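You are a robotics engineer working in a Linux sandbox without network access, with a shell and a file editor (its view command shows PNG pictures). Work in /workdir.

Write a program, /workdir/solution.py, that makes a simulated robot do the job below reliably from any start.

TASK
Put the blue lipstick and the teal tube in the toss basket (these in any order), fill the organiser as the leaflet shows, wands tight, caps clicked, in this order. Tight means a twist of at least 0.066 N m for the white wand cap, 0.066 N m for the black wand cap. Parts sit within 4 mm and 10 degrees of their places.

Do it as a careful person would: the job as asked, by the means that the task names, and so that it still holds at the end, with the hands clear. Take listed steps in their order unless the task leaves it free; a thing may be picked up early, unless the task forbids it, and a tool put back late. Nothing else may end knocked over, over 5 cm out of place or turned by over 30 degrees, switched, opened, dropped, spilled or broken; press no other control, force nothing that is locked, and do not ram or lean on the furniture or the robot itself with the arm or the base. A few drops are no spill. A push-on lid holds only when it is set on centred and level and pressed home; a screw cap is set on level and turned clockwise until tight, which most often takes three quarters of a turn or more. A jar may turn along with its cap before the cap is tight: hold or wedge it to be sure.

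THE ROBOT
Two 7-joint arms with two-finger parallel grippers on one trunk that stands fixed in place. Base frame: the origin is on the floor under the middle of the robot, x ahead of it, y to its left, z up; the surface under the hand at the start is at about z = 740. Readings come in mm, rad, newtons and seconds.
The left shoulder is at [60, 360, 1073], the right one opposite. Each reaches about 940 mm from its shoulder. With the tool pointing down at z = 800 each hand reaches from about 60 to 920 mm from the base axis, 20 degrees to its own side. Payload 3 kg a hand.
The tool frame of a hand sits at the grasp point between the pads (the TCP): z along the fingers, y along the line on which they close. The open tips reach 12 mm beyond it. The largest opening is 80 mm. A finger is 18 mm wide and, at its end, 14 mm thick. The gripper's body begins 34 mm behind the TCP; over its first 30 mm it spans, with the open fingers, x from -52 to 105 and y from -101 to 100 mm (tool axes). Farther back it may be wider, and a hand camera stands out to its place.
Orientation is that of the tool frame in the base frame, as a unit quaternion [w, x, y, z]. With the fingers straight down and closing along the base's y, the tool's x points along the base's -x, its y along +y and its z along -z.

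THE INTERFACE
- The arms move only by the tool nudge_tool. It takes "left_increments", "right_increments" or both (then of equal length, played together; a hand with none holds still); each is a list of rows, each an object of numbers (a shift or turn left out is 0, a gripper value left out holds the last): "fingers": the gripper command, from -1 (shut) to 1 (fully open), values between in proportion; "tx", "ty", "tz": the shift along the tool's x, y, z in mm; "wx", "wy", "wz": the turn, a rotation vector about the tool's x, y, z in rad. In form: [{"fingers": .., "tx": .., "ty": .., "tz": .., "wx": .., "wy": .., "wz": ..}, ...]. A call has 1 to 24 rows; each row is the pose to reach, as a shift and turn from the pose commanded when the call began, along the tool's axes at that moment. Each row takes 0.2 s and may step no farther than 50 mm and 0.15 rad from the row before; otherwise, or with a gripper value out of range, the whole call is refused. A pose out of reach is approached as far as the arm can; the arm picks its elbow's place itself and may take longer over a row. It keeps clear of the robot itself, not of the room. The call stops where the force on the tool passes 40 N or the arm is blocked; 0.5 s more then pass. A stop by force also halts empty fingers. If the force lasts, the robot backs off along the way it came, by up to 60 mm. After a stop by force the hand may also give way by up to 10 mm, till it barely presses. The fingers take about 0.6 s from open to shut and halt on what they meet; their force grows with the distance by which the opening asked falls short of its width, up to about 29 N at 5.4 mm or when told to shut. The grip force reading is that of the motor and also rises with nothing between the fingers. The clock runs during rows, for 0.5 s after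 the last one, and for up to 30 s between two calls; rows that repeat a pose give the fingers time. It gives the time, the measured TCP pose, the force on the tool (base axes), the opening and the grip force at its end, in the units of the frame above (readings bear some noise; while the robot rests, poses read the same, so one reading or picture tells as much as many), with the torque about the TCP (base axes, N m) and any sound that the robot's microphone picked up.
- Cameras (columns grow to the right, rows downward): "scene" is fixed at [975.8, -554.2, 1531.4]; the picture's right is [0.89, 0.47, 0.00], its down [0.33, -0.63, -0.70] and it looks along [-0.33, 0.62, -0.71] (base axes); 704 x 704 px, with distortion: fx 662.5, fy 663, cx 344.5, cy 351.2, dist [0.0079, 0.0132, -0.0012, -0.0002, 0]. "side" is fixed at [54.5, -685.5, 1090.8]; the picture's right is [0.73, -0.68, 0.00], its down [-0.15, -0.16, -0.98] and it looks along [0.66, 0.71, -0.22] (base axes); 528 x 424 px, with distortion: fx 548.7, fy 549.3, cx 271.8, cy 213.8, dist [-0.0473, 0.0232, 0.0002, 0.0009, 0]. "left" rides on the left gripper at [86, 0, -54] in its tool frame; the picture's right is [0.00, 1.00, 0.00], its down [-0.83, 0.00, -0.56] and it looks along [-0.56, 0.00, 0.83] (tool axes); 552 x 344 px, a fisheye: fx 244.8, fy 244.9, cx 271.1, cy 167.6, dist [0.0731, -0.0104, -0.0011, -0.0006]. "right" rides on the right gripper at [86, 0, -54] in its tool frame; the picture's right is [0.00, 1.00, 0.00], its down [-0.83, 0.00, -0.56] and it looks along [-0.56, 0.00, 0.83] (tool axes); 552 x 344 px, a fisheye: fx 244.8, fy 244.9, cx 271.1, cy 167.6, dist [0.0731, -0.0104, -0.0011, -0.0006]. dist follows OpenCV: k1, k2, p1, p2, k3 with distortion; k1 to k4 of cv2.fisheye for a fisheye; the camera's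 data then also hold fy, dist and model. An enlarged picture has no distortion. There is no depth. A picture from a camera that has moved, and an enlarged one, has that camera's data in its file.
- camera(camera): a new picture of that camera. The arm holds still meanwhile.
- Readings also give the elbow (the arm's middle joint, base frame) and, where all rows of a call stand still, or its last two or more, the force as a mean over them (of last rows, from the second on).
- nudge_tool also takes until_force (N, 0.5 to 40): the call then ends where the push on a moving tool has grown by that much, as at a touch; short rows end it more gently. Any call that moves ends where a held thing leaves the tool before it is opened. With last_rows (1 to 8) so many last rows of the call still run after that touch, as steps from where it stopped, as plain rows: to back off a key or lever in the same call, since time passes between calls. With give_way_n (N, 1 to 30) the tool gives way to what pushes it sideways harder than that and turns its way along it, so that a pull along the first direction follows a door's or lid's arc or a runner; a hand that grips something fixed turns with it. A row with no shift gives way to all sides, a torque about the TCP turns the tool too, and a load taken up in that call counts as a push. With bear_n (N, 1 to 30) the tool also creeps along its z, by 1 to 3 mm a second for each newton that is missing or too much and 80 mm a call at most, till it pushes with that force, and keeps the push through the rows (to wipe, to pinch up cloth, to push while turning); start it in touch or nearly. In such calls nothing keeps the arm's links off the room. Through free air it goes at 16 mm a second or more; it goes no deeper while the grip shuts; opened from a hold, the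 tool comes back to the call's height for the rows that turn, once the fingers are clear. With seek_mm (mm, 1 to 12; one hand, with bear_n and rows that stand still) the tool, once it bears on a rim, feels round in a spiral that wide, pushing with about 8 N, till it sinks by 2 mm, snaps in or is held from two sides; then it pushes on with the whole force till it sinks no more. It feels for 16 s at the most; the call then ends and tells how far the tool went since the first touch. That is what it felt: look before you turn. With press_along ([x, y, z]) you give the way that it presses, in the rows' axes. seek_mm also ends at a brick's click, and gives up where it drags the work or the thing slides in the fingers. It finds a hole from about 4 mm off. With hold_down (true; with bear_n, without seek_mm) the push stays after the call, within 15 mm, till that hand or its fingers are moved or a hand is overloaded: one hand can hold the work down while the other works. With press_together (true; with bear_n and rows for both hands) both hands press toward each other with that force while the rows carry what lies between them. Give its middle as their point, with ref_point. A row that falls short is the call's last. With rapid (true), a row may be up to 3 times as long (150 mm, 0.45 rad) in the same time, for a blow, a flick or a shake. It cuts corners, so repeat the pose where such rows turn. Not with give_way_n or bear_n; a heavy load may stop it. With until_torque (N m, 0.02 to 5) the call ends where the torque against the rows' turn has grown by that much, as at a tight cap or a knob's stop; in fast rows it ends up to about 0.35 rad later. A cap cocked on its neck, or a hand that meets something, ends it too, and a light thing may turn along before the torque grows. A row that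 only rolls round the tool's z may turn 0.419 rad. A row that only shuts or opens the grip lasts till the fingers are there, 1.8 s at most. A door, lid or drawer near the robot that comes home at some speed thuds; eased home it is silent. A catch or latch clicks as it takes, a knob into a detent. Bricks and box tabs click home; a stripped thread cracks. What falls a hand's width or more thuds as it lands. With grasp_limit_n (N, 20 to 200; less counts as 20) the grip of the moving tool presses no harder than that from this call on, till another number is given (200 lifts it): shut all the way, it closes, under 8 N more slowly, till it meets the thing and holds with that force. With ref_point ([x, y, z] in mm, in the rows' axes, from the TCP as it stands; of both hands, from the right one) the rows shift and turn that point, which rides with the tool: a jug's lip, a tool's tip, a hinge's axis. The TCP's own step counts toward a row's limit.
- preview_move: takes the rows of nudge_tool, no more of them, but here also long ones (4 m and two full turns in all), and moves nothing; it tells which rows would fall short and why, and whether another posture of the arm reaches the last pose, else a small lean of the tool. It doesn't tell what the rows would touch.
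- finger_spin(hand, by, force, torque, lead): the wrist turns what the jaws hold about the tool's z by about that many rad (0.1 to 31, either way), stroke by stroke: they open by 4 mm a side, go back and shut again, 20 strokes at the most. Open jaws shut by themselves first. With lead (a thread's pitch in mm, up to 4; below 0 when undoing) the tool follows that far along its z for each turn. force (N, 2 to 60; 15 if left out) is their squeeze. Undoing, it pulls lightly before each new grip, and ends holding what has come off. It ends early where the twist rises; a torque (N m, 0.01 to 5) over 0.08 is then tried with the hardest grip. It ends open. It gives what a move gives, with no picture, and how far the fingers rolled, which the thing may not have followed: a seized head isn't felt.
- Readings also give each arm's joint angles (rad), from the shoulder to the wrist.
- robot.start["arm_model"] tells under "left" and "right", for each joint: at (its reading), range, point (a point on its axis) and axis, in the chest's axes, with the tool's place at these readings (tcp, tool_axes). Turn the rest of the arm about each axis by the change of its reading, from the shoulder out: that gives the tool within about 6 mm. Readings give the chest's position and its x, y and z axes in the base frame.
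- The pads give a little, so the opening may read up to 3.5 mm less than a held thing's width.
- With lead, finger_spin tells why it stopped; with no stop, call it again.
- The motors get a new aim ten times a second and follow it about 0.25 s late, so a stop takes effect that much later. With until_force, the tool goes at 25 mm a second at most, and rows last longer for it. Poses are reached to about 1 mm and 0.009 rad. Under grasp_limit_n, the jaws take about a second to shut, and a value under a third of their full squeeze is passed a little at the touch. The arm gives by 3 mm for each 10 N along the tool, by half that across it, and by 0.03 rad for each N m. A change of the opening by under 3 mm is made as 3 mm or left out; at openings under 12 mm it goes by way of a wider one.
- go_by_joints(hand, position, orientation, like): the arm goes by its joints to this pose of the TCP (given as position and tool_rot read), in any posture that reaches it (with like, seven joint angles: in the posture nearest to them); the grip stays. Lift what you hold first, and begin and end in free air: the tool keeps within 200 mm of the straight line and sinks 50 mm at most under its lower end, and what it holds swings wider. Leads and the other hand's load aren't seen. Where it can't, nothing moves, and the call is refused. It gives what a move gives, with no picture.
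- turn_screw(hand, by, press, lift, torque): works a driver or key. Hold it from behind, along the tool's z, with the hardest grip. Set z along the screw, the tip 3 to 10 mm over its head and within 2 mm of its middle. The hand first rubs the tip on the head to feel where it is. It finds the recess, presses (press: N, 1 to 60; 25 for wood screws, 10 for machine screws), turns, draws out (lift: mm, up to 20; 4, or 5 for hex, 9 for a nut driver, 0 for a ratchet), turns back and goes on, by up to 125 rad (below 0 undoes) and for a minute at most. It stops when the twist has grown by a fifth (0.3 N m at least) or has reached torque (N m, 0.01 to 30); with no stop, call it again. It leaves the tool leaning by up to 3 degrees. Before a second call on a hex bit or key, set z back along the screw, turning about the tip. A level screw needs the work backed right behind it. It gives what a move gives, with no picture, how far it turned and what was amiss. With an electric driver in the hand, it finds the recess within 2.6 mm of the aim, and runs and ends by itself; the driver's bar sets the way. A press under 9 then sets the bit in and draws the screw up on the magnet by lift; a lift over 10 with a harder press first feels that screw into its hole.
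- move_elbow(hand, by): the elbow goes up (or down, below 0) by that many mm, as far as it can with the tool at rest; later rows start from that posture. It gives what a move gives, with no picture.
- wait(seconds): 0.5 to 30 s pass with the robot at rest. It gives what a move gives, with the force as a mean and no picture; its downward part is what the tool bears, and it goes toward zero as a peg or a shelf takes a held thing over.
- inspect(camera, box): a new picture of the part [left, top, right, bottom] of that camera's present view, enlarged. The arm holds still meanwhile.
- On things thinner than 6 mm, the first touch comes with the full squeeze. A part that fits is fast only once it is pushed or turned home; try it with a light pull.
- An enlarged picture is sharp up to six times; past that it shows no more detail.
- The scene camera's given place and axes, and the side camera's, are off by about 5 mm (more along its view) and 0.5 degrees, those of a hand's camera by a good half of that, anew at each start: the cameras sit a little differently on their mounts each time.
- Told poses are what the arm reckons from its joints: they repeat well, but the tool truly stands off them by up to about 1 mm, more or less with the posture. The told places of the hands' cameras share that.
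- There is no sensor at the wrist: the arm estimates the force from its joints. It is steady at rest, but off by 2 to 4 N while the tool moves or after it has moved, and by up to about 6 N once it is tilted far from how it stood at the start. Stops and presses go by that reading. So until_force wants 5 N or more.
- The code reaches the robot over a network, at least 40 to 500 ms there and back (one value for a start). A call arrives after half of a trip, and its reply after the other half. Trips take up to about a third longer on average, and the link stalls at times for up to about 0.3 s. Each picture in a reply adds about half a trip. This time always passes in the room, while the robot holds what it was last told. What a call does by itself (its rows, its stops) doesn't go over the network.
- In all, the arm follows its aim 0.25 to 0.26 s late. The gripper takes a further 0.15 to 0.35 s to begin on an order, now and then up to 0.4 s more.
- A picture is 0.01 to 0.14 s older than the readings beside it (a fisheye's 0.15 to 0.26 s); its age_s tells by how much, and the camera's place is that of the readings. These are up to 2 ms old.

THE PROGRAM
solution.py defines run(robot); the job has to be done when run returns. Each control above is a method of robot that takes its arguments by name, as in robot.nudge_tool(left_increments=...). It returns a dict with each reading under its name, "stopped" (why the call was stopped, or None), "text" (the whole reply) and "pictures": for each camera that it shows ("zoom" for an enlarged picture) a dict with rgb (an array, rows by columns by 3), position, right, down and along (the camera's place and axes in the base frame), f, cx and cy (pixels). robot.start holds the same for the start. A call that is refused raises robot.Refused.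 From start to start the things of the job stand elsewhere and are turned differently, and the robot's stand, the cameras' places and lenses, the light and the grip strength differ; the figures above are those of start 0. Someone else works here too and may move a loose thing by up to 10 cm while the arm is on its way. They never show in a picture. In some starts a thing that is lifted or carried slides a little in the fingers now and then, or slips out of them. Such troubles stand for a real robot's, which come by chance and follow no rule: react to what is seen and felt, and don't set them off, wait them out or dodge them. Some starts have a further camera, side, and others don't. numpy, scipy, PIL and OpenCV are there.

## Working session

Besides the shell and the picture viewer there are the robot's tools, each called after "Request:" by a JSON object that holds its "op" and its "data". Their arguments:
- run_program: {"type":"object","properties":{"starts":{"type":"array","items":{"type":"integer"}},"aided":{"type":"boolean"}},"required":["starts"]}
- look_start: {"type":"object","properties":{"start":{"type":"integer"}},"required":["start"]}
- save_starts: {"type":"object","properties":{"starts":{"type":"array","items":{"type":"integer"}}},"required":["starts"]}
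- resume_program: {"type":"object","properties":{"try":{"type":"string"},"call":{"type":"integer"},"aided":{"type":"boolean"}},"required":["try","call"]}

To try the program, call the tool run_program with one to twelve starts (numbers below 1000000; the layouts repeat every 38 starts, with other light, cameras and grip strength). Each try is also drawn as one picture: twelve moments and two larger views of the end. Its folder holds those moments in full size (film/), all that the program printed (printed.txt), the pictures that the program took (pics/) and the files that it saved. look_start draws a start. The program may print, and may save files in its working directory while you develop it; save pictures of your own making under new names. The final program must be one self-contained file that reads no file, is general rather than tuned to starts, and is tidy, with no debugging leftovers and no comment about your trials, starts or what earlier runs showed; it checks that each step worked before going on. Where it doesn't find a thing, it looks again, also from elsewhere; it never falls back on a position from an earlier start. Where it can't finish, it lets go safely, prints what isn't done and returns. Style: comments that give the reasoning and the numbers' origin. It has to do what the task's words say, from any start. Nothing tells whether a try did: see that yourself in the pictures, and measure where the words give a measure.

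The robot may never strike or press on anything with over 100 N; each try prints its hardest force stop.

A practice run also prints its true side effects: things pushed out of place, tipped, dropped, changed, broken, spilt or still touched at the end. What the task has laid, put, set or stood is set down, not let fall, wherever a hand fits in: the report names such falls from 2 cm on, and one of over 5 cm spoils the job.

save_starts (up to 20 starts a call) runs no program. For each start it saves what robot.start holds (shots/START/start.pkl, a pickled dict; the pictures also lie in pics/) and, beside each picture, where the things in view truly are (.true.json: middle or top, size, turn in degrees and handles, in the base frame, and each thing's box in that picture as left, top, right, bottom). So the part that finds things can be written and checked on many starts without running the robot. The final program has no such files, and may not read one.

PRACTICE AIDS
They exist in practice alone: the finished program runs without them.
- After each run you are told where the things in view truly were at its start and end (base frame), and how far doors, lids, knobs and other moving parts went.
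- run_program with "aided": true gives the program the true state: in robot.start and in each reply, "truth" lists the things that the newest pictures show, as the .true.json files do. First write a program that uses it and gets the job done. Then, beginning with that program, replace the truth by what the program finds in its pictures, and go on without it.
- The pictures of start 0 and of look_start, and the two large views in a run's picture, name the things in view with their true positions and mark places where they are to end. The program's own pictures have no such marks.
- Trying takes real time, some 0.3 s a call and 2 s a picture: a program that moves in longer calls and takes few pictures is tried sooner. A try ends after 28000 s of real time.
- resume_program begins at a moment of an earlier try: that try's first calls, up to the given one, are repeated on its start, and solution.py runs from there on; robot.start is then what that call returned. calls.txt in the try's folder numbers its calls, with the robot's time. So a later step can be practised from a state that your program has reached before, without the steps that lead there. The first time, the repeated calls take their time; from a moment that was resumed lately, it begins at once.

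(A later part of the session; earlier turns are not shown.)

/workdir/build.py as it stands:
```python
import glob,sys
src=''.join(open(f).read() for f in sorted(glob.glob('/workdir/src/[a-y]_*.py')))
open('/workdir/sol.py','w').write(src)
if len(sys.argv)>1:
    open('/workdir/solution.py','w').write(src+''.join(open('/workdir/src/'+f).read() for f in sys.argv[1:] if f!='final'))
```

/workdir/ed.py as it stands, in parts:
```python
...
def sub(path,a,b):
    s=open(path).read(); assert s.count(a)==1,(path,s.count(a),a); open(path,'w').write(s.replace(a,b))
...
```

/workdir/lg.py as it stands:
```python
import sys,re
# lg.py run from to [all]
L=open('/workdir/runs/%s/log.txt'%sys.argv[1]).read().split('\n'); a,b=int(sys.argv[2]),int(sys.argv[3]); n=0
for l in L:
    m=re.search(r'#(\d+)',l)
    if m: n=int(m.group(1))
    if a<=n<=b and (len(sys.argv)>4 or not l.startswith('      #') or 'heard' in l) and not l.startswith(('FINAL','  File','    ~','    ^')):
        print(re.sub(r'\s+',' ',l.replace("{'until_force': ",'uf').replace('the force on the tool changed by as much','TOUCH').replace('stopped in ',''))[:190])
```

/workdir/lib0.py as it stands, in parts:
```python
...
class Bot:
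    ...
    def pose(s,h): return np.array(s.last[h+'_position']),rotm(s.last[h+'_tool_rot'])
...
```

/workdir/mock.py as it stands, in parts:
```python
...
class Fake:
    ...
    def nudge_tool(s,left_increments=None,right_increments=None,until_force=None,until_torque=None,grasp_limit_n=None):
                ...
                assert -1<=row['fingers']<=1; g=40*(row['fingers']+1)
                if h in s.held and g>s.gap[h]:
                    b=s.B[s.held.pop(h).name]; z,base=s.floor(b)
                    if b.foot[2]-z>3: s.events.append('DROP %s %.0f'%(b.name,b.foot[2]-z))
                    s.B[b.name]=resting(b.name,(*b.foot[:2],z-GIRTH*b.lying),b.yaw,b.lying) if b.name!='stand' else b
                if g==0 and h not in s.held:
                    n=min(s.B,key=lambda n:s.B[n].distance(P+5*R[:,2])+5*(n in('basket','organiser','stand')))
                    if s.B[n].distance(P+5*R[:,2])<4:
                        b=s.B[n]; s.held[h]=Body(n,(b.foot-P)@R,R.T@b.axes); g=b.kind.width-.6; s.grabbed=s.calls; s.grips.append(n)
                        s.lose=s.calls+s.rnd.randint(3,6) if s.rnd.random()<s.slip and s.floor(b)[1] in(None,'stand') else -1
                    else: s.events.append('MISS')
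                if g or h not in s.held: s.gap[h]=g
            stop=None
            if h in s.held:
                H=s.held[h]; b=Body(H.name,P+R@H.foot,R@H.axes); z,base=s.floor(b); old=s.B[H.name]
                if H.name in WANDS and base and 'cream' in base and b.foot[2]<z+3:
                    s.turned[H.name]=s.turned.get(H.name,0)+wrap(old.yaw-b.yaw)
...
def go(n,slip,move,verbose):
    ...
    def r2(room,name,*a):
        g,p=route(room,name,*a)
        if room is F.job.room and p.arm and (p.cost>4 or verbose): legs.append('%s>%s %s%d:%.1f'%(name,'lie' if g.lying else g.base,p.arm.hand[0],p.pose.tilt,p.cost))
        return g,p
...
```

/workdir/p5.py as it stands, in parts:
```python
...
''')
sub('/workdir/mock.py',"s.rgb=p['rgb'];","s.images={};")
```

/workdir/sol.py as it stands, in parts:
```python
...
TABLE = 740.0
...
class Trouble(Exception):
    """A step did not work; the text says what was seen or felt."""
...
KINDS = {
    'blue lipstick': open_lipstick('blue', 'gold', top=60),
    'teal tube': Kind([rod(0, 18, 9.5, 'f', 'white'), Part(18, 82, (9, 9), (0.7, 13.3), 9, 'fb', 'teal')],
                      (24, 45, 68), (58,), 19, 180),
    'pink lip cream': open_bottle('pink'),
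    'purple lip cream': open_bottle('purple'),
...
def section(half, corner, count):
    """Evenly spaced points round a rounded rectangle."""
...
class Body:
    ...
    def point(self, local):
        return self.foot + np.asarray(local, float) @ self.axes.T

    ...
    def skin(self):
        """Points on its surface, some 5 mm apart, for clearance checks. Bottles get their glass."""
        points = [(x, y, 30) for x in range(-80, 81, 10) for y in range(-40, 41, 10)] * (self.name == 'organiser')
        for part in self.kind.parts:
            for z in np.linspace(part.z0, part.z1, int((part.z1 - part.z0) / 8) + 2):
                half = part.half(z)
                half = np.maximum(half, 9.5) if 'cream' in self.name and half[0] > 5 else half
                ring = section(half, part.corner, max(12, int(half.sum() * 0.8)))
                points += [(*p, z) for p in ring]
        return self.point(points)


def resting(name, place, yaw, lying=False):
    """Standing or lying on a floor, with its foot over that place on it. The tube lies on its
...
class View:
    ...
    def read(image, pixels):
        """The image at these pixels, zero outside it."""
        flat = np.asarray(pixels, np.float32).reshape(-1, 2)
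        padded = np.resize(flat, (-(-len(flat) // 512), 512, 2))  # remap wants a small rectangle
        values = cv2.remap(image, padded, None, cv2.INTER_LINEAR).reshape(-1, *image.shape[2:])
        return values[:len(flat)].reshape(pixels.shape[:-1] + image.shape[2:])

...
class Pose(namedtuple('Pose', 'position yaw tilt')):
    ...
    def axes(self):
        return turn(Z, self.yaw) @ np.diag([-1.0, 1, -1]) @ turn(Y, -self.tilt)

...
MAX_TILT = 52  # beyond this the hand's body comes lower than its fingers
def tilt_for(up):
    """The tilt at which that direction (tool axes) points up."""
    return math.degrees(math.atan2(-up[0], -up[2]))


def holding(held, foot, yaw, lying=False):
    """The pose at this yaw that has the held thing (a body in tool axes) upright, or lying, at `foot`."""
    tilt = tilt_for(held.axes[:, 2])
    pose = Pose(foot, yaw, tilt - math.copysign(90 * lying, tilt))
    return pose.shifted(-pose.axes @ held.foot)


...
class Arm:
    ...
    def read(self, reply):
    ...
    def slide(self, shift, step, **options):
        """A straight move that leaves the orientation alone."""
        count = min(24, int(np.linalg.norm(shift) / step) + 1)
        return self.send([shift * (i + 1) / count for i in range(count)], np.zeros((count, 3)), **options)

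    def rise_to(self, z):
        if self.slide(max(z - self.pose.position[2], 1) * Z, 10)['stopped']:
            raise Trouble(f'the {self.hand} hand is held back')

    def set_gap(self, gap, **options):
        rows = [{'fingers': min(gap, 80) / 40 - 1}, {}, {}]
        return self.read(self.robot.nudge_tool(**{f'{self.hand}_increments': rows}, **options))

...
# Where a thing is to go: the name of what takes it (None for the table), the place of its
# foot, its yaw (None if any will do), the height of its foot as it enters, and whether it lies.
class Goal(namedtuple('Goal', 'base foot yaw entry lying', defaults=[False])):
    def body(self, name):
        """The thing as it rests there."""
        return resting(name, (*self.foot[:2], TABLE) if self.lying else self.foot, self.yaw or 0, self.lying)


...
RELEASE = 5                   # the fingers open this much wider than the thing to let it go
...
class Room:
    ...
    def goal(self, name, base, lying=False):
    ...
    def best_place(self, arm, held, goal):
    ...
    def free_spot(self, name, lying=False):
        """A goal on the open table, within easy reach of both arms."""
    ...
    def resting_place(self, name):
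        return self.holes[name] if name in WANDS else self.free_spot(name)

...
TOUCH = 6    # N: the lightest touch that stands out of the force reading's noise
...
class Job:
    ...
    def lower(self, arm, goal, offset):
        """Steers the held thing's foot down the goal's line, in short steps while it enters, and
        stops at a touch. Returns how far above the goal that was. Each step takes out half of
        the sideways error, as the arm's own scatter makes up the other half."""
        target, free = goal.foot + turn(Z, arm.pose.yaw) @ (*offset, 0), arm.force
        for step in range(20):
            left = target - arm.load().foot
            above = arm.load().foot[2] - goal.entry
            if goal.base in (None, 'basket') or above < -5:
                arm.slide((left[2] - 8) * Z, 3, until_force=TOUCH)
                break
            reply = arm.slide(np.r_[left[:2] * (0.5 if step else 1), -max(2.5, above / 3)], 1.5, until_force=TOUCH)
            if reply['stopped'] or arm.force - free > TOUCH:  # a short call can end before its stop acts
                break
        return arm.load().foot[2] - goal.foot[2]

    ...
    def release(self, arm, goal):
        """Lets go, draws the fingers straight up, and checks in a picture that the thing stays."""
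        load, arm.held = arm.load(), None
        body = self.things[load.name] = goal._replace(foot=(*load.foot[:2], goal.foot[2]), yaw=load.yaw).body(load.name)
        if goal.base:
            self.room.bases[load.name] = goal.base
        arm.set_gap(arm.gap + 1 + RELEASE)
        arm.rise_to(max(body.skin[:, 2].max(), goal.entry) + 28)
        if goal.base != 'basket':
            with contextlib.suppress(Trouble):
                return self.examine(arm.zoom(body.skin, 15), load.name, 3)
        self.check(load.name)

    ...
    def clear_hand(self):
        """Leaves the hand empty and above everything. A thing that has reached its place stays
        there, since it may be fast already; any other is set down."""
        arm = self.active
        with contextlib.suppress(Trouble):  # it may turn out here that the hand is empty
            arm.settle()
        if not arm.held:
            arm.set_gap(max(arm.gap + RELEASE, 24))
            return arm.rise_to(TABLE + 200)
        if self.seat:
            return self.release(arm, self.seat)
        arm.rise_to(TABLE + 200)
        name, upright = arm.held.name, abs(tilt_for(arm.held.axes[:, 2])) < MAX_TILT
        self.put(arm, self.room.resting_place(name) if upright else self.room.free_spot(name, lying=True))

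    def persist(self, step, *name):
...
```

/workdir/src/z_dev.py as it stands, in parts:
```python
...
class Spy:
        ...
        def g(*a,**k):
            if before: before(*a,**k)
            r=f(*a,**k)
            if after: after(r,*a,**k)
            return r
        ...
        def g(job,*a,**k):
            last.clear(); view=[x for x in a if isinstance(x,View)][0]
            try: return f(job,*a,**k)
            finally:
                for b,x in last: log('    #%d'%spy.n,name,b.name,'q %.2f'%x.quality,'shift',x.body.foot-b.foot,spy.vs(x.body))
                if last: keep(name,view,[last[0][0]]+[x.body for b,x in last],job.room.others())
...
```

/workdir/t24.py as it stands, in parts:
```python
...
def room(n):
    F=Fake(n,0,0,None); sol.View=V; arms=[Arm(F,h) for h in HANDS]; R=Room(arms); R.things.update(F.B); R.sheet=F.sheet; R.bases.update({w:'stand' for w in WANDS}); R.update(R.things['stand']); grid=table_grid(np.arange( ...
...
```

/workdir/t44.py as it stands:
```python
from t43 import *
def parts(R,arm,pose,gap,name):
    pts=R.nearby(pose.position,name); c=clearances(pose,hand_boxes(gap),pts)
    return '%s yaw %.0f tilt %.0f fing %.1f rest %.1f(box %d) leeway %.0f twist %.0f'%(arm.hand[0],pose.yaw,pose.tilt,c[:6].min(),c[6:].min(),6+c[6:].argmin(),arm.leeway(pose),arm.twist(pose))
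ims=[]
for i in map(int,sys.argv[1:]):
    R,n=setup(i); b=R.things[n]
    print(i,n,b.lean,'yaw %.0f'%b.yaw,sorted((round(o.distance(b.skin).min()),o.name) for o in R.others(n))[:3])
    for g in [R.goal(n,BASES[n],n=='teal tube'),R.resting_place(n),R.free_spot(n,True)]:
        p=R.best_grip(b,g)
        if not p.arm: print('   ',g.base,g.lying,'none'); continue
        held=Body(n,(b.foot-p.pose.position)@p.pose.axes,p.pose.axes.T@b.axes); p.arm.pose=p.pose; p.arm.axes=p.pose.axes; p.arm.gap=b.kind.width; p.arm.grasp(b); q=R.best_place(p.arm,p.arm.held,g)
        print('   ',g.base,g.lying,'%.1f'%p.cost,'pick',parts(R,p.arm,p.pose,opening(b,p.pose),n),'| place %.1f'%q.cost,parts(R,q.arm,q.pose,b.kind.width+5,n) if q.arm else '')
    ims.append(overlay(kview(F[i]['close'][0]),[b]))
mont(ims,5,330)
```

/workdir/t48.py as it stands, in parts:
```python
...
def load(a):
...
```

```bash
cd /workdir; python lg.py 027_start87 205 219 a| cut -c1-200; echo; python lg.py 027_start87 285 302 a| cut -c1-200;  echo; python lg.py 027_start87 365 400 | cut -c1-200
```

```text
 #205 examine blue lipstick q 0.61 shift [-0.7 0.4 0. ] err [-1.2 0.9 -0.3] dyaw 0 ttilt 90
 grip blue lipstick right [411.8 -98.1 757.7] yaw 180 tilt -47 cost 5.0
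 #206 r 3 rows f=-0.47 [440.7, -99.5, 889.7] y90 F [-2.2, -2.2, 0.0] M 0.18 gap 20.9 J -1.3 1.9 0.4 -1.2 e1374 
 #207 r 17 rows [330.9, -500.4, 1029.7] y-0 F [-2.0, 0.3, -1.0] M 0.03 gap 20.9 J -1.0 0.6 0.4 -0.9 e1333 
 #208 r 24 rows [401.8, -146.8, 878.5] y-201 F [-1.4, -2.6, -1.9] M 0.37 gap 20.9 J -0.8 1.6 -0.2 -1.6 e1308 
 #209 r 7 rows [412.5, -98.5, 785.0] y-180 F [-1.4, 0.7, -1.5] M 0.06 gap 20.9 J -1.1 2.1 -0.2 -1.5 e1168 
 #211 examine blue lipstick q 0.58 shift [-0.4 -0.2 -0. ] err [-1.6 0.6 -0.3] dyaw -0 ttilt 90
 #212 r 1 rows [411.7, -98.0, 782.9] y-180 F [-1.6, 0.2, -1.1] M 0.16 gap 20.9 J -1.1 2.1 -0.2 -1.5 e1165 
 #213 r 6 rows uf8} [411.0, -98.7, 758.1] y-180 F [-1.7, -2.3, -2.9] M 0.36 gap 20.9 J -1.1 2.2 -0.0 -1.6 e1150 
 #214 r 3 rows {'grasp_limit_n': 200} f=-1.00 [411.2, -98.7, 758.2] y-180 F [-1.7, -2.1, -3.1] M 0.42 gap 13.6 J -1.1 2.2 -0.0 -1.6 e1150 
 gripped True 13.6
 #216 r 3 rows [411.2, -98.9, 777.9] y-180 F [-1.7, -2.1, -2.8] M 0.26 gap 5.7 J -1.1 2.2 -0.0 -1.6 e1170 
 put to basket [ 701. -228.2 742. ] 
 #217 r 22 rows [410.9, -98.5, 783.4] y-180 F [-2.0, -1.4, -3.3] M 0.2 gap 0.0 J -1.1 2.1 -0.1 -1.6 e1175 ['row 1 (right hand): the held thing left the tool; the comma']
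 ~~ #217 slid blue lipstick [ 5.5 5.4 -1.3] tilt 90 expected 90 foot z 775 held 1s
 TROUBLE #217 the blue lipstick slipped out of the fingers
 #219 r 3 rows f=-0.40 [411.0, -98.7, 783.4] y-180 F [-1.9, -1.3, -3.1] M 0.2 gap 24.0 J -1.1 2.1 -0.1 -1.6 e1175 

 #285 r 5 rows [453.3, -98.4, 889.8] y-30 F [-1.6, -0.4, -0.2] M 0.13 gap 80.0 J -0.2 0.7 -0.2 1.2 e1378 
 #287 anyhow blue lipstick [453.1 -98.4 749.7] 1 q 0.82 lean 91 [ 446.7 -111. 749.9] err [-0.3 0. -0.1] dyaw -0 ttilt 90
 searched blue lipstick None err [-0.3 0. -0.1] dyaw -0 ttilt 90
 found [821.2 70. 740. ] missing [] [('blue lipstick', None, 'lean 91', 'err [-0.3 0. -0.1] dyaw -0 ttilt 90')]
== #287 t=653 blue lipstick
 #288 r 21 rows [446.5, -110.7, 890.1] y90 F [-0.9, -1.7, -0.3] M 0.1 gap 80.0 J -0.5 1.1 -0.2 -0.8 e1380 
 #290 examine blue lipstick q 0.57 shift [-0.4 0.1 0. ] err [-0.6 0.3 -0.1] dyaw 0 ttilt 90
 grip blue lipstick right [ 418.3 -109.3 757.5] yaw 177 tilt -48 cost 5.2
 #291 r 3 rows f=-0.47 [446.5, -110.7, 890.1] y90 F [-0.9, -1.6, -0.2] M 0.1 gap 20.9 J -0.5 1.1 -0.2 -0.8 e1380 
 #292 r 20 rows [418.7, -110.1, 785.1] y-182 F [-2.3, -1.1, -2.8] M 0.26 gap 20.9 J -0.1 0.8 -2.2 -0.5 e1326 
 #295 examine blue lipstick q 0.61 shift [ 0.1 -0.4 0. ] err [-0.6 -0.3 -0.1] dyaw -0 ttilt 90
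 #296 r 1 rows [418.3, -109.6, 783.6] y-182 F [-2.8, -1.0, -2.9] M 0.27 gap 20.9 J -0.1 0.8 -2.2 -0.5 e1324 
 #297 r 6 rows uf8} [418.9, -110.7, 757.2] y-183 F [-1.6, -3.4, -2.3] M 0.44 gap 20.9 J -0.1 0.7 -2.3 -0.4 e1302 
 #298 r 3 rows {'grasp_limit_n': 200} f=-1.00 [418.8, -110.7, 757.3] y-183 F [-1.4, -3.6, -2.4] M 0.44 gap 13.5 J -0.1 0.7 -2.3 -0.4 e1302 
 gripped True 13.5
 #300 r 3 rows [418.1, -111.2, 776.3] y-183 F [-2.5, -1.0, -2.5] M 0.13 gap 13.5 J -0.1 0.8 -2.2 -0.5 e1320 
 put to basket [ 701. -228.2 742. ] 
 #301 r 23 rows [418.0, -110.9, 912.3] y-183 F [-1.3, 0.5, -2.9] M 0.14 gap 0.0 J -0.2 0.9 -1.9 -0.6 e1393 ['heard: thud', 'row 5 (right hand): the held thing left the tool; the comma']
 ~~ #301 slid blue lipstick [153.7 19.5 10.7] tilt 98 expected 91 foot z 905 held 2s
 TROUBLE #301 the blue lipstick slipped out of the fingers
 !! #302 moved blue lipstick [ 437. -130. 751.] -> [ 434. -149. 750.] tilt 90 yaw 98.0

 #371 anyhow blue lipstick [ 460.1 -111.9 750.1] 1 q 0.29 lean 90 [ 428.9 -149.8 749.7] err [-5.1 -0.8 -0.3] dyaw -0 ttilt 90
 #384 anyhow blue lipstick [ 406. -160. 750.] 0 q 0.75 lean 89 [ 433.6 -148.4 750.5] err [-0.4 0.6 0.5] dyaw 0 ttilt 90
 searched blue lipstick None err [-0.4 0.6 0.5] dyaw 0 ttilt 90
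 found [821.2 70. 740. ] missing [] [('blue lipstick', None, 'lean 89', 'err [-0.4 0.6 0.5] dyaw 0 ttilt 90')]
== #384 t=864 blue lipstick
 #387 examine brown lip cream q 0.70 shift [ 0.5 0.5 -0. ] err [-0.2 0.3 -0. ] dyaw 1 ttilt 0
 grip brown lip cream right [ 566.8 -151.7 830. ] yaw 84 tilt 0 cost 0.2
 #391 examine brown lip cream q 0.81 shift [-0.2 0.1 -0. ] err [-0.4 0.5 -0. ] dyaw 2 ttilt 0
 gripped True 18.6
 put to None [420. -40. 740.] 
 lower (0, 0) above -0.1 tip off [0.7 1. ] yaw 90 tilt 0 err [-0.3 -0.2 -0.1] dyaw 1 ttilt 0
```

```bash
cd /workdir; python lg.py 027_start94 655 705 a| cut -c1-200; echo; python lg.py 027_start85 145 160 a | cut -c1-200
```

```text
 #656 l 21 rows [598.7, 124.3, 890.3] y-0 F [-0.2, 1.6, -0.3] M 0.01 gap 80.1 J 0.4 -0.0 0.0 0.4 e1338 
 #659 l 24 rows [598.7, 124.4, 889.8] y-165 F [-1.1, 2.0, -0.5] M -0.03 gap 80.1 J -0.0 0.5 -0.3 -2.3 e1333 
 #660 l 5 rows [598.6, 124.8, 890.3] y-180 F [-1.1, 2.3, 0.0] M -0.11 gap 80.1 J -0.1 0.5 -0.3 -2.5 e1333 
 #662 anyhow green lipstick [598.6 124.6 778. ] 1 q 0.87 lean 88 [611.9 134. 749.8] err [-0.1 -2. -0.2] dyaw 0 ttilt 90
 searched green lipstick None err [-0.1 -2. -0.2] dyaw 0 ttilt 90
 found [821.7 135.9 740. ] missing [] [('green lipstick', None, 'lean 88', 'err [-0.1 -2. -0.2] dyaw 0 ttilt 90')]
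== #662 t=1158 green lipstick
 push green lipstick
 #663 l 3 rows f=-1.00 [598.5, 125.0, 890.3] y-180 F [-1.4, 2.2, 0.0] M -0.11 gap 0.0 J -0.1 0.5 -0.3 -2.5 e1333 
 #664 l 23 rows [660.7, 164.0, 784.9] y-60 F [-1.1, 1.1, -0.7] M -0.06 gap 0.0 J 0.1 0.2 0.2 -1.0 e1271 
 #667 examine green lipstick q 0.71 shift [ 0.2 -1.5 0. ] err [-0.4 -2.5 -0.2] dyaw -0 ttilt 90
 #668 l 6 rows uf8} [662.5, 163.1, 755.5] y-61 F [0.2, 1.2, -0.4] M -0.05 gap 0.0 J 0.1 0.2 0.2 -1.0 e1252 
 #669 l 11 rows uf8} [627.8, 143.3, 755.8] y-61 F [0.5, 2.0, -1.8] M -0.15 gap 0.0 J 0.1 0.2 0.2 -1.0 e1265 
 !! #669 moved green satin lipstick [612. 136. 750.] -> [582. 121. 750.] tilt 90 yaw 119.0
 #670 l 2 rows [631.2, 144.8, 755.6] y-61 F [-1.0, 1.5, -0.9] M -0.1 gap 0.0 J 0.1 0.2 0.2 -1.0 e1263 
 #671 l 12 rows [630.5, 145.2, 870.2] y-61 F [-1.1, 1.5, -2.2] M -0.08 gap 0.0 J 0.1 0.2 0.2 -0.9 e1329 
 pushed err [ 2.5 -2.6 -0.2] dyaw -0 ttilt 90
 #672 l 7 rows [584.9, 118.6, 890.1] y-60 F [-1.0, 1.4, -1.1] M 0.09 gap 0.0 J 0.4 0.1 -0.0 -0.6 e1343 
 #674 examine green lipstick q 0.85 shift [-2.4 0.7 -0. ] err [-0.1 -1.7 -0.2] dyaw -0 ttilt 90
 grip green lipstick left [553.8 104.4 758.8] yaw -134 tilt -38 cost 7.9
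 #675 l 3 rows f=-0.12 [584.9, 118.6, 890.1] y-60 F [-1.1, 1.1, -1.2] M 0.08 gap 35.0 J 0.4 0.1 -0.0 -0.6 e1343 
 #676 l 18 rows [553.7, 104.5, 785.2] y-134 F [0.0, 1.6, 0.5] M -0.27 gap 35.0 J 0.6 -0.0 -1.2 -0.7 e1296 
 #678 examine green lipstick q 0.87 shift [-1.1 0.1 0. ] err [-1. -2. -0.2] dyaw -0 ttilt 90
 #679 l 1 rows [552.6, 103.2, 783.3] y-134 F [-0.1, 1.4, 0.3] M -0.17 gap 35.0 J 0.6 -0.0 -1.1 -0.7 e1294 
 #680 l 5 rows uf8} [553.6, 104.7, 758.6] y-133 F [-0.7, -0.3, 0.1] M -0.13 gap 35.0 J 0.6 -0.1 -1.2 -0.7 e1280 
 #681 l 3 rows {'grasp_limit_n': 200} f=-1.00 [553.6, 104.6, 758.9] y-133 F [-0.4, -0.3, 0.8] M -0.15 gap 18.8 J 0.6 -0.1 -1.2 -0.7 e1280 
 !! #681 moved green satin lipstick [582. 121. 750.] -> [579. 131. 750.] tilt 90 yaw 137.0
 gripped True 18.8
 #683 l 3 rows [553.4, 104.6, 779.0] y-133 F [0.0, 1.2, -1.9] M -0.14 gap 18.8 J 0.6 -0.0 -1.2 -0.7 e1292 
 put to None [430. 0. 740.] 
 #684 l 23 rows [429.3, 8.2, 837.9] y-88 F [-1.0, 2.0, -3.0] M -0.04 gap 18.8 J 0.3 0.3 1.8 -2.6 e1347 
 ~~ #684 slid green satin lipstick [2.9 1.6 0.6] tilt 2 expected 0 foot z 769 held 5s
 #685 l 13 rows uf6} [429.6, 7.8, 814.2] y-88 F [-1.2, 3.6, -1.7] M 0.01 gap 18.8 J 0.3 0.3 1.9 -2.7 e1333 ['row 10 (left hand): the force on the tool changed by as muc']
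 lower (0, 0) above 5.0 tip off [-0.2 0.1] yaw -88 tilt 49 err [-1.2 1.9 5. ] dyaw 0 ttilt 2
 #686 l 3 rows f=-0.38 [429.6, 7.8, 814.1] y-88 F [-1.1, 3.7, -1.7] M 0.0 gap 24.6 J 0.3 0.3 1.9 -2.7 e1333 
 #687 l 3 rows [429.2, 8.5, 843.9] y-88 F [-1.7, 2.5, -3.2] M 0.02 gap 24.6 J 0.3 0.3 1.8 -2.6 e1350 
 #689 examine green lipstick q 0.65 shift [ 0.7 -4. 0. ] err [-0.6 -0.9 0. ] dyaw -0 ttilt 0
 #690 l 20 rows [329.6, 499.9, 1028.4] y-0 F [-1.0, 1.8, -0.6] M 0.08 gap 24.6 J -1.2 0.7 0.6 -1.0 e1309 
 #691 r 18 rows [429.8, -0.3, 890.3] y90 F [0.6, 0.5, -0.1] M -0.06 gap 79.8 J 0.4 0.4 -0.1 -0.7 e1365 
 #693 examine green lipstick q 0.90 shift [ 2.2 -2.9 0. ] err [ 1.5 -0.3 0. ] dyaw 0 ttilt 0
 grip green lipstick left [432.5 -3.3 810. ] yaw -88 tilt 5 cost 0.7
 #694 l 3 rows f=-0.26 [329.6, 500.4, 1028.4] y0 F [-1.3, 1.9, 0.2] M -0.01 gap 29.7 J -1.2 0.7 0.6 -1.0 e1309 
 #695 r 17 rows [331.6, -500.6, 1030.0] y0 F [0.5, 0.0, 0.1] M 0.0 gap 79.8 J -0.4 -0.1 -0.1 -0.4 e1359 
 #696 l 18 rows [430.6, -3.6, 842.2] y-88 F [-0.1, 1.0, 0.1] M 0.0 gap 29.7 J -1.2 2.0 1.1 -1.5 e1293 
 #698 examine green lipstick q 0.89 shift [-2.1 -1.4 0. ] err [-0.6 -1.7 0. ] dyaw -0 ttilt 0
 #699 l 1 rows [430.8, -4.8, 840.5] y-88 F [-0.5, 1.3, 0.7] M 0.17 gap 29.7 J -1.2 2.0 1.1 -1.5 e1290 
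 #700 l 7 rows uf8} [430.9, -5.1, 809.8] y-88 F [-0.9, 2.1, 0.0] M 0.04 gap 29.7 J -1.3 2.1 1.2 -1.6 e1273 
 #701 l 3 rows {'grasp_limit_n': 200} f=-1.00 [430.4, -5.1, 810.2] y-88 F [-0.6, 2.3, 0.0] M 0.01 gap 19.0 J -1.3 2.1 1.2 -1.6 e1274 
 gripped True 19.0
 #703 l 3 rows [430.2, -5.1, 829.5] y-88 F [-0.2, 1.6, -1.0] M -0.03 gap 0.0 J -1.3 2.1 1.1 -1.5 e1284 ['row 3 (left hand): the held thing left the tool; the comman']
 TROUBLE #703 the green lipstick slipped out of the fingers
 #705 l 3 rows f=-0.40 [430.4, -5.0, 829.5] y-88 F [-0.3, 1.3, -1.0] M -0.04 gap 24.1 J -1.3 2.1 1.1 -1.5 e1284 

 #145 r 1 rows [776.6, -161.2, 829.2] y-33 F [-1.4, 0.3, 2.6] M 0.06 gap 31.1 J 0.3 -0.1 0.1 0.8 e1202 
 #146 r 7 rows uf8} [776.1, -160.2, 797.8] y-33 F [-1.3, 0.4, 1.7] M 0.19 gap 31.1 J 0.3 -0.1 0.1 0.8 e1185 
 #147 r 3 rows {'grasp_limit_n': 200} f=-1.00 [776.2, -160.1, 797.7] y-33 F [-1.1, 0.6, 1.9] M 0.16 gap 18.1 J 0.3 -0.1 0.1 0.8 e1185 
 gripped True 18.1
 #149 r 3 rows [775.6, -160.2, 817.5] y-33 F [-0.1, 0.9, -1.3] M 0.06 gap 18.1 J 0.3 -0.1 0.1 0.8 e1196 
 put to None [430. 0. 740.] 
 #150 r 24 rows [429.8, -0.2, 919.4] y-253 F [-1.1, -2.7, 1.9] M -0.02 gap 18.1 J 0.3 0.4 -0.1 -1.0 e1373 
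 #151 r 4 rows [429.9, -0.1, 827.2] y-253 F [-1.6, 0.1, 1.8] M 0.08 gap 18.4 J 0.4 0.4 -0.3 -0.9 e1339 
 #152 r 13 rows uf6} [429.8, -0.3, 797.9] y-253 F [-1.1, 0.7, 2.8] M 0.1 gap 18.4 J 0.4 0.3 -0.4 -0.8 e1324 ['row 12 (right hand): the force on the tool changed by as mu']
 lower (0, 0) above 0.2 tip off [ 0.1 -0.3] yaw 107 tilt -0 err [-1.1 0.8 0.2] dyaw -1 ttilt 3
 #153 r 3 rows f=-0.39 [429.7, -0.3, 798.2] y-253 F [-0.9, 0.9, 3.5] M 0.06 gap 24.3 J 0.4 0.3 -0.4 -0.8 e1324 
 #154 r 4 rows [430.5, -0.5, 833.8] y-253 F [-1.7, -0.3, 1.2] M 0.18 gap 24.3 J 0.4 0.4 -0.3 -0.9 e1342 
 !! #154 moved pink lip cream [430. -2. 774.] -> [432. 0. 773.] tilt 0 yaw 18.0
 #156 examine pink lip cream q 0.79 shift [2.8 0.8 0. ] err [0.8 0.6 0. ] dyaw 0 ttilt 0
 #157 r 20 rows [330.3, -500.7, 1028.8] y0 F [-0.6, 2.0, 1.5] M 0.03 gap 24.3 J -0.5 -0.0 -0.0 -0.5 e1359 
 #158 l 18 rows [432.5, 0.7, 890.6] y-90 F [-1.5, 1.5, 1.4] M -0.11 gap 15.7 J 0.3 0.5 -0.2 -0.7 e1364 
 #160 examine pink lip cream q 0.75 shift [-0.4 -2. 0. ] err [ 0.5 -1.4 0. ] dyaw 1 ttilt 0
 grip pink lip cream left [432.5 -1.4 793. ] yaw -71 tilt 0 cost 0.2
```

```bash
cd /workdir; cat ed.py; grep -n "lying" src/[d-f]_*.py src/z_dev.py | cut -c1-210; grep -h "gripped" runs/027*/log.txt | sort | uniq -c | sort -k4 -n | awk '{printf "%s:%s(%s) ",$3,$4,$1}'
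```

```text
A,B,C,D,E,F=['/workdir/src/'+n for n in ('a_things.py','b_see.py','c_find.py','d_arm.py','e_plan.py','f_job.py')]; ZD='/workdir/src/z_dev.py'
def sub(path,a,b):
    s=open(path).read(); assert s.count(a)==1,(path,s.count(a),a); open(path,'w').write(s.replace(a,b))
def between(path,a,b,new):
    s=open(path).read(); i=s.index(a); j=s.index(b,i) if b else len(s); open(path,'w').write(s[:i]+new+s[j:])
src/d_arm.py:37:def holding(held, foot, yaw, lying=False):
src/d_arm.py:38:    """The pose at this yaw that has the held thing (a body in tool axes) upright, or lying, at `foot`."""
src/d_arm.py:40:    pose = Pose(foot, yaw, tilt - math.copysign(90 * lying, tilt))
src/e_plan.py:6:class Goal(namedtuple('Goal', 'base foot yaw entry lying', defaults=[False])):
src/e_plan.py:9:        return resting(name, (*self.foot[:2], TABLE) if self.lying else self.foot, self.yaw or 0, self.lying)
src/e_plan.py:31:    a lying one, which a graze can't topple."""
src/e_plan.py:33:    return 2 * abs(local[abs(local[:, 0]) < 16, 1]).max() + (6 if body.lying else 10)
src/e_plan.py:125:    def goal(self, name, base, lying=False):
src/e_plan.py:128:        if base == 'basket' and lying:  # lengthwise, and as deep as the fingers surely fit
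src/e_plan.py:172:            if not body.lying:
src/e_plan.py:186:        poses = [holding(held, goal.foot, yaw, goal.lying) for yaw in yaws]
src/e_plan.py:187:        if goal.lying:
src/e_plan.py:193:        """As (cost, the thing in tool axes). A lying thing is righted by swinging the hand from one
src/e_plan.py:196:        if body.lying and goal.base in (None, 'basket'):  # anywhere along its firm, thick parts
src/e_plan.py:198:            for grip, side, tilt in itertools.product(grips, (1, -1) if goal.lying else (0,), range(-50, 51, 10)):
src/e_plan.py:201:                    yield ((grip - np.mean(grips)) / 30) ** 2 + 2 * (not goal.lying), held
src/e_plan.py:202:        for rank, grip in enumerate(() if goal.lying else body.kind.grips):
src/e_plan.py:203:            cost = 0.3 * rank ** 2 + 3 * (body.lying and goal.base in ('organiser', *CELLS))
src/e_plan.py:204:            if body.lying:
src/e_plan.py:209:        if body.name in WANDS.values() and not body.lying and not goal.base:
src/e_plan.py:217:        best, limit = NO_PLAN, 45 if goal.lying or not (goal.base or body.lying) else 25
src/e_plan.py:231:        goal = self.goal(name, BASES[name], body.lying and name == 'teal tube')  # too flat to be righted
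src/e_plan.py:234:            rest = self.free_spot(name, True) if goal.lying else self.resting_place(name)
src/e_plan.py:238:            if body.lying and first.cost > 9 and not goal.lying:
src/e_plan.py:244:        """The leg that takes a thing to a free spot as it is, standing or lying."""
src/e_plan.py:245:        goal = self.free_spot(name, self.things[name].lying)
src/e_plan.py:290:        """For a lying thing with no room beside it: how the shut fingers can push it lengthwise
src/e_plan.py:372:    def free_spot(self, name, lying=False):
src/e_plan.py:382:        return Goal(None, spot + (20, 0, GIRTH), 180, TABLE, True) if lying else Goal(None, spot, None, TABLE)
src/f_job.py:128:        lost = [name for name in room.last if name not in self.things or self.things[name].lying]
src/f_job.py:164:        leads.sort(key=lambda lead: any(body in known and not body.lying and np.linalg.norm((body.foot - near)[:2]) > 120
src/f_job.py:287:        pose = holding(arm.held, goal.foot, yaw if goal.yaw is None else yaw + wrap(goal.yaw - yaw, 90), goal.lying)
src/f_job.py:343:            goal = self.room.goal(name, goal.base, goal.lying)
src/f_job.py:468:            if self.things[name].lying and self.room.route(name)[1].cost == math.inf:
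src/f_job.py:492:        self.put(arm, self.room.resting_place(name) if upright else self.room.free_spot(name, lying=True))
src/z_dev.py:86:    wrap_(Job,'put',lambda j,arm,g:log('  put to',g.base,g.foot,'lying'*g.lying))
src/z_dev.py:98:    wrap_(Job,'look_around',after=lambda r,j,v:log('  found',j.room.leaflet[0],'missing',[n for n in ORDER if n not in j.things],[(n,j.room.bases.get(n),'lean %.0f'%b.lean,spy.vs(b)) for n,b in 
False:9.7(1) False:9.8(2) False:9.9(3) False:10.0(1) False:10.2(1) False:10.4(2) False:10.5(1) True:13.5(1) True:13.6(2) True:13.8(6) True:13.9(6) True:14.0(9) True:14.1(3) True:14.2(2) True:14.3(1) True:14.4(2) True:18.1(3) True:18.2(5) True:18.3(2) True:18.4(6) True:18.5(29) True:18.6(37) True:18.7(28) True:18.8(6) True:18.9(4) True:19.0(8) True:19.1(4) True:19.2(10) True:19.3(1) True:20.5(1) True:20.6(1) 
```

```bash
cd /workdir; cat > p7.py <<'EOF'
from ed import *
sub(A,'''        """Points on its surface, some 5 mm apart, for clearance checks. Bottles get their glass."""
        points = [(x, y, 30) for x in range(-80, 81, 10) for y in range(-40, 41, 10)] * (self.name == 'organiser')
''','''        """Points on its surface, some 5 mm apart, for clearance checks. Bottles get their glass,
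        the organiser its top, and the basket the inside of its rim."""
        points = [(x, y, 30) for x in range(-80, 81, 10) for y in range(-40, 41, 10)] * (self.name == 'organiser')
        points += [(x, y, 54) for x, y in section((60, 36.5), 9, 80)] * (self.name == 'basket')
''')
sub(D,'''def holding(held, foot, yaw, lying=False):
    """The pose at this yaw that has the held thing (a body in tool axes) upright, or lying, at `foot`."""''','''def holding(held, foot, yaw, lean=0):
    """The pose at this yaw that has the held thing (a body in tool axes) at `foot`, with that lean."""''')
sub(D,'math.copysign(90 * lying, tilt)','math.copysign(lean, tilt)')
sub(E,'''the height of its foot as it enters, and whether it lies.
class Goal(namedtuple('Goal', 'base foot yaw entry lying', defaults=[False])):
    def body(self, name):
        """The thing as it rests there."""
        return resting(name, (*self.foot[:2], TABLE) if self.lying else self.foot, self.yaw or 0, self.lying)
''','''the height of its foot as it enters, and its lean.
class Goal(namedtuple('Goal', 'base foot yaw entry lean', defaults=[0])):
    def body(self, name):
        """The thing as it rests there."""
        return resting(name, (*self.foot[:2], TABLE) if self.lean else self.foot, self.yaw or 0, self.lean > 0)
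''')
sub(E,'''        if base == 'basket' and lying:  # lengthwise, and as deep as the fingers surely fit
            return Goal(base, body.point((-KINDS[name].parts[-1].z1 / 2, 0, 37)), body.yaw, top, True)
''','''        if base == 'basket' and lying:  # the fingers only fit in at the rim, so it slants with its head on the floor
            return Goal(base, body.point((-38, 0, 3 + KINDS[name].parts[-1].z1 / 2)), body.yaw, top, 120)
''')
sub(E,'''holding(held, goal.foot, yaw, goal.lying) for yaw in yaws]
        if goal.lying:''','''holding(held, goal.foot, yaw, goal.lean) for yaw in yaws]
        if goal.lean:''')
s=open(E).read().replace('goal.lying','goal.lean').replace("180, TABLE, True) if lying","180, TABLE, 90) if lying"); open(E,'w').write(s)
s=open(F).read().replace('goal.lying','goal.lean'); open(F,'w').write(s)
sub(F,'''            if goal.base in (None, 'basket') or above < -5:
                arm.slide((left[2] - 8) * Z, 3, until_force=TOUCH)
                break
''','''            if goal.base in (None, 'basket') or above < -5:
                # It goes on past the goal to meet the floor, but a slanting thing would give way unfelt.
                arm.slide((left[2] - 8 * (goal.lean <= 90)) * Z, 3, until_force=TOUCH)
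                if arm.load().foot[2] > goal.foot[2] + 2.5:  # a tilted hand's force reading can feign a touch
                    arm.slide((goal.foot[2] - arm.load().foot[2] - 2) * Z, 1.5, until_force=TOUCH)
                break
''')
sub(F,'''        load, arm.held = arm.load(), None
        body''','''        gap = arm.gap
        arm.set_gap(gap + 1 + RELEASE)
        if arm.gap < gap + 2:  # wedged between walls, the fingers would lift those along
            arm.set_gap(0)
            arm.rise_to(arm.pose.position[2] + 8)
            arm.set_gap(gap + 1 + RELEASE)
        load, arm.held = arm.load(), None
        body''')
sub(F,'''            self.room.bases[load.name] = goal.base
        arm.set_gap(arm.gap + 1 + RELEASE)
''','''            self.room.bases[load.name] = goal.base
''')
sub(ZD,"'lying'*g.lying","'lean %d'%g.lean")
sub('/workdir/mock.py',"'lie' if g.lying","'lie' if g.lean")
EOF
python p7.py; sed -i 's/\.lying else/.lean else/; s/g\.lying/g.lean/g; s/goal\.lying/goal.lean/g' t43.py t44.py t48.py; python build.py; export OMP_NUM_THREADS=1;  (timeout 570 python mock.py -s 0.2 -m 0.03 -v 9 > o1.txt 2>&1 &) ; timeout 560 python mock.py -s 0.2 -m 0.03 -v 16 > o2.txt 2>&1; sleep 5; cat o1.txt o2.txt; cat t43.py
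```

```text
16 13/15 1083 calls 117s {'organiser': 45} ['moved purple lip cream', 'slip red lipstick', 'slip black cap', 'LOADHIT black lipstick', 'HIT pink lip cream #30 box 10', 'HIT purple lip cream #30 box 10', 'HIT orange lip cream #30 box 10', 'HIT brown lip cream #30 box 10', 'HIT white wand cap #30 box 10', 'HIT gold lipstick #30 box 10', 'HIT black lipstick #30 box 10', 'HIT red lipstick #30 box 10'] extra ['red lipstick', 'black cap'] ['teal tube>basket l25:1.7', 'blue lipstick>basket l20:1.1', 'pink lip cream>organiser l35:4.5', 'orange lip cream>organiser l5:0.4', 'purple lip cream>organiser l20:1.3', 'brown lip cream>organiser l10:1.2', 'white wand cap>pink lip cream l47:5.0', 'black wand cap>purple lip cream r-20:2.2', 'gold lipstick>organiser l25:1.3', 'black lipstick>organiser l25:2.0', 'red lipstick>organiser l35:1.4', 'red lipstick>None r-47:7.5', 'red lipstick>organiser l35:1.3', 'red lipstick>None l-47:7.2', 'green lipstick>organiser l15:0.9', 'gold cap>gold lipstick l15:1.4', 'black cap>black lipstick l20:2.1', 'black cap>black lipstick l-39:10.5'] ['Looking again: the black cap meets nothing at its place.', 'Looking again: the hand has no room to put the black cap.', 'Not done: black cap, red cap.']
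"""planner on the real falls"""
from fd import *
import mock
F=pickle.load(open('falls.pkl','rb')); P=pickle.load(open('found0.pkl','rb')); P.update(pickle.load(open('found1.pkl','rb'))); found={}
def setup(i):
    f=F[i]; n=f['name']; lay=int(f['run'].split('start')[1])%38
    K=mock.Fake(lay,0,0,None); import sol; v=sol.View; sol.View=mock.V; arms=[Arm(K,h) for h in HANDS]; sol.View=v
    R=Room(arms); R.things.update(known(f,{(F[j]['run'],F[j]['name']):Body(F[j]['name'],*P[j]) for j in P if j<i})); R.leaflet=f['leaflet']; R.sheet=leaflet_points(*R.leaflet)
    R.holes={w:Goal('stand',wand_in(R.things['stand'],w).foot,R.things['stand'].yaw,TABLE+58) for w in WANDS}
    for m,b in list(R.things.items()):
        if m in ORDER: R.admit(b)
    if BASES[n] in CELLS and R.bases.get(BASES[n])!='organiser':
        g=R.goal(BASES[n],'organiser'); R.admit(resting(BASES[n],g.foot,g.yaw or 0))
    grid=table_grid(np.arange(370,900,10.),np.arange(-350,500,10.)).reshape(-1,3); R.clear=grid[~under_leaflet(R.leaflet,grid,40)]
    R.admit(Body(n,*P[i])); return R,n
if __name__=='__main__':
  for i in P:
    if sys.argv[1:] and str(i) not in sys.argv[1:]: continue
    f=F[i]; b=Body(f['name'],*P[i])
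    if np.linalg.norm(b.middle-tcentre(f,f['name']))>4: continue
    if not b.lying and b.foot[2]<741: continue
    R,n=setup(i)
    if R.bases.get(n)==BASES[n]: continue
    t0=time.time(); g,p=R.route(n); t1=time.time()-t0
    print(i,n,'lean %.0f z %.0f yaw %.0f'%(b.lean,b.middle[2],b.yaw),b.middle[:2].astype(int),'->',g.base,'lie'*g.lean,'cost %.1f'%p.cost,'tilt %.0f skew %.0f'%(p.pose.tilt,wrap(p.pose.yaw-b.yaw,180)) if p.arm else '','%.1fs'%t1, R.blockers(n,lambda r:r.route(n)[1].cost) if p.cost>8 else '',flush=True)
```

```bash
cd /workdir; cat > p8.py <<'EOF'
from ed import *
sub(F,'''        name, upright = arm.held.name, abs(tilt_for(arm.held.axes[:, 2])) < MAX_TILT
        self.put(arm, self.room.resting_place(name) if upright else self.room.free_spot(name, lying=True))
''','''        goals = self.room.resting_place(arm.held.name), self.room.free_spot(arm.held.name, lying=True)
        self.put(arm, min(goals, key=lambda goal: self.room.best_place(arm, arm.held, goal).cost + goal.lean / 10))
''')
EOF
python p8.py; python build.py; cat > t49.py <<'EOF'
"""mock with a trace of the moves"""
from mock import *
t0=time.time()
def w(cls,name,f):
    g=getattr(cls,name)
    def h(*a,**k):
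        t=time.time(); r=g(*a,**k); f(r,time.time()-t,*a); return r
    setattr(cls,name,h)
w(Room,'blockers',lambda r,t,room,n,c:t>3 and print('  blockers',n,r,'%.0fs'%t,flush=True))
g=Job.grip
def grip(j,name,plan,*a,**k):
    b=j.things[name]
    if b.lying or plan.cost>4: print('%.0f'%(time.time()-t0),'grip',name,b.foot.round(),'lean %.0f yaw %.0f'%(b.lean,b.yaw),plan.arm and (plan.arm.hand,round(plan.pose.yaw),round(plan.pose.tilt)),'%.1f'%plan.cost,flush=True)
    return g(j,name,plan,*a,**k)
Job.grip=grip
p=Job.put
def put(j,arm,goal):
    if goal.lean or abs(tilt_for(arm.held.axes[:,2]))>39: print('   put',arm.held.name,goal.base,goal.foot.round(),goal.lean,'held tilt %.0f'%tilt_for(arm.held.axes[:,2]),flush=True)
    return p(j,arm,goal)
Job.put=put
Trouble.__init__=lambda t,m:print('   TROUBLE',m,flush=True)
for N in map(int,sys.argv[1:]): go(N,0.2,0.03,False)
EOF
sed -i 's/b=s.B\[n\]; s.held\[h\]=Body(n,(b.foot-P)@R,R.T@b.axes);/b=s.B[n]; up=b.axes[:,2]@R; k=np.cross(up,unit(up*(1,0,1))); b=b.moved(rotation=R@Rotation.from_rotvec(unit(k)*math.asin(min(1,np.linalg.norm(k)))).as_matrix()@R.T,pivot=b.point(b.local(P)[2]*Z)); s.held[h]=Body(n,(b.foot-P)@R,R.T@b.axes);/' mock.py
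export OMP_NUM_THREADS=1;  (timeout 400 python t49.py 9 > o1.txt 2>&1 &) ; timeout 400 python t49.py 16 > o2.txt 2>&1; sleep 100; cat o1.txt o2.txt
```

```text
  blockers pink lip cream [] 8s
   TROUBLE the pink lip cream is not seen where it was
   TROUBLE the pink lip cream is not seen where it was
   TROUBLE the pink lip cream is not seen where it was
   TROUBLE the pink lip cream is not seen where it was
  blockers pink lip cream [] 11s
81 grip pink lip cream [ 784. -146.  740.] lean 0 yaw -165 ('right', -17, 0) 5.4
  blockers purple lip cream [] 8s
99 grip purple lip cream [ 768. -110.  740.] lean 0 yaw 66 ('right', -15, -10) 4.2
   TROUBLE the black wand cap slipped out of the fingers
  blockers black wand cap [] 16s
126 grip black wand cap [ 767. -229.  750.] lean 90 yaw -44 ('right', 132, 0) 12.6
   put black wand cap None [470. -10. 750.] 90 held tilt -90
127 grip black wand cap [470. -10. 750.] lean 90 yaw -180 ('right', 180, -40) 5.3
   put black wand cap stand [ 714. -167.  752.] 0 held tilt 50
   TROUBLE the black wand cap slipped out of the fingers
129 grip black wand cap [ 653. -210.  750.] lean 90 yaw 95 ('right', 113, -47) 7.3
   put black wand cap stand [ 714. -167.  752.] 0 held tilt 43
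   TROUBLE the black wand cap slipped out of the fingers
  blockers black wand cap [] 16s
  blockers pink lip cream [] 7s
50 grip pink lip cream [892.  67. 740.] lean 0 yaw 168 ('left', -12, 35) 4.5
   TROUBLE the purple lip cream is not seen where it was
   TROUBLE the purple lip cream is not seen where it was
   TROUBLE the purple lip cream is not seen where it was
   TROUBLE the purple lip cream is not seen where it was
55 grip white wand cap [850. -52. 752.] lean 0 yaw -86 ('left', -5, 47) 5.0
   put white wand cap pink lip cream [821. 128. 766.] 0 held tilt 47
   TROUBLE the red lipstick slipped out of the fingers
  blockers red lipstick [] 3s
79 grip red lipstick [611.  77. 750.] lean 90 yaw -70 ('right', -70, -47) 7.5
   put red lipstick None [450. -10. 740.] 0 held tilt 43
   TROUBLE the red lipstick slipped out of the fingers
  blockers red lipstick [] 3s
92 grip red lipstick [646. 297. 750.] lean 90 yaw 72 ('left', 72, -47) 7.2
   put red lipstick None [450. -10. 740.] 0 held tilt 43
   TROUBLE the black cap slipped out of the fingers
  blockers black cap [] 9s
120 grip black cap [820. 229. 750.] lean 90 yaw 119 ('left', 101, -40) 10.5
   put black cap black lipstick [781. 174. 782.] 0 held tilt 50
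16 15/15 1110 calls 124s {'organiser': 45} ['moved purple lip cream', 'slip red lipstick', 'slip black cap'] extra ['red lipstick', 'black cap'] ['pink lip cream>organiser l35:4.5', 'white wand cap>pink lip cream l47:5.0', 'red lipstick>None r-47:7.5', 'red lipstick>None l-47:7.2', 'black cap>black lipstick l-39:10.5'] []
```

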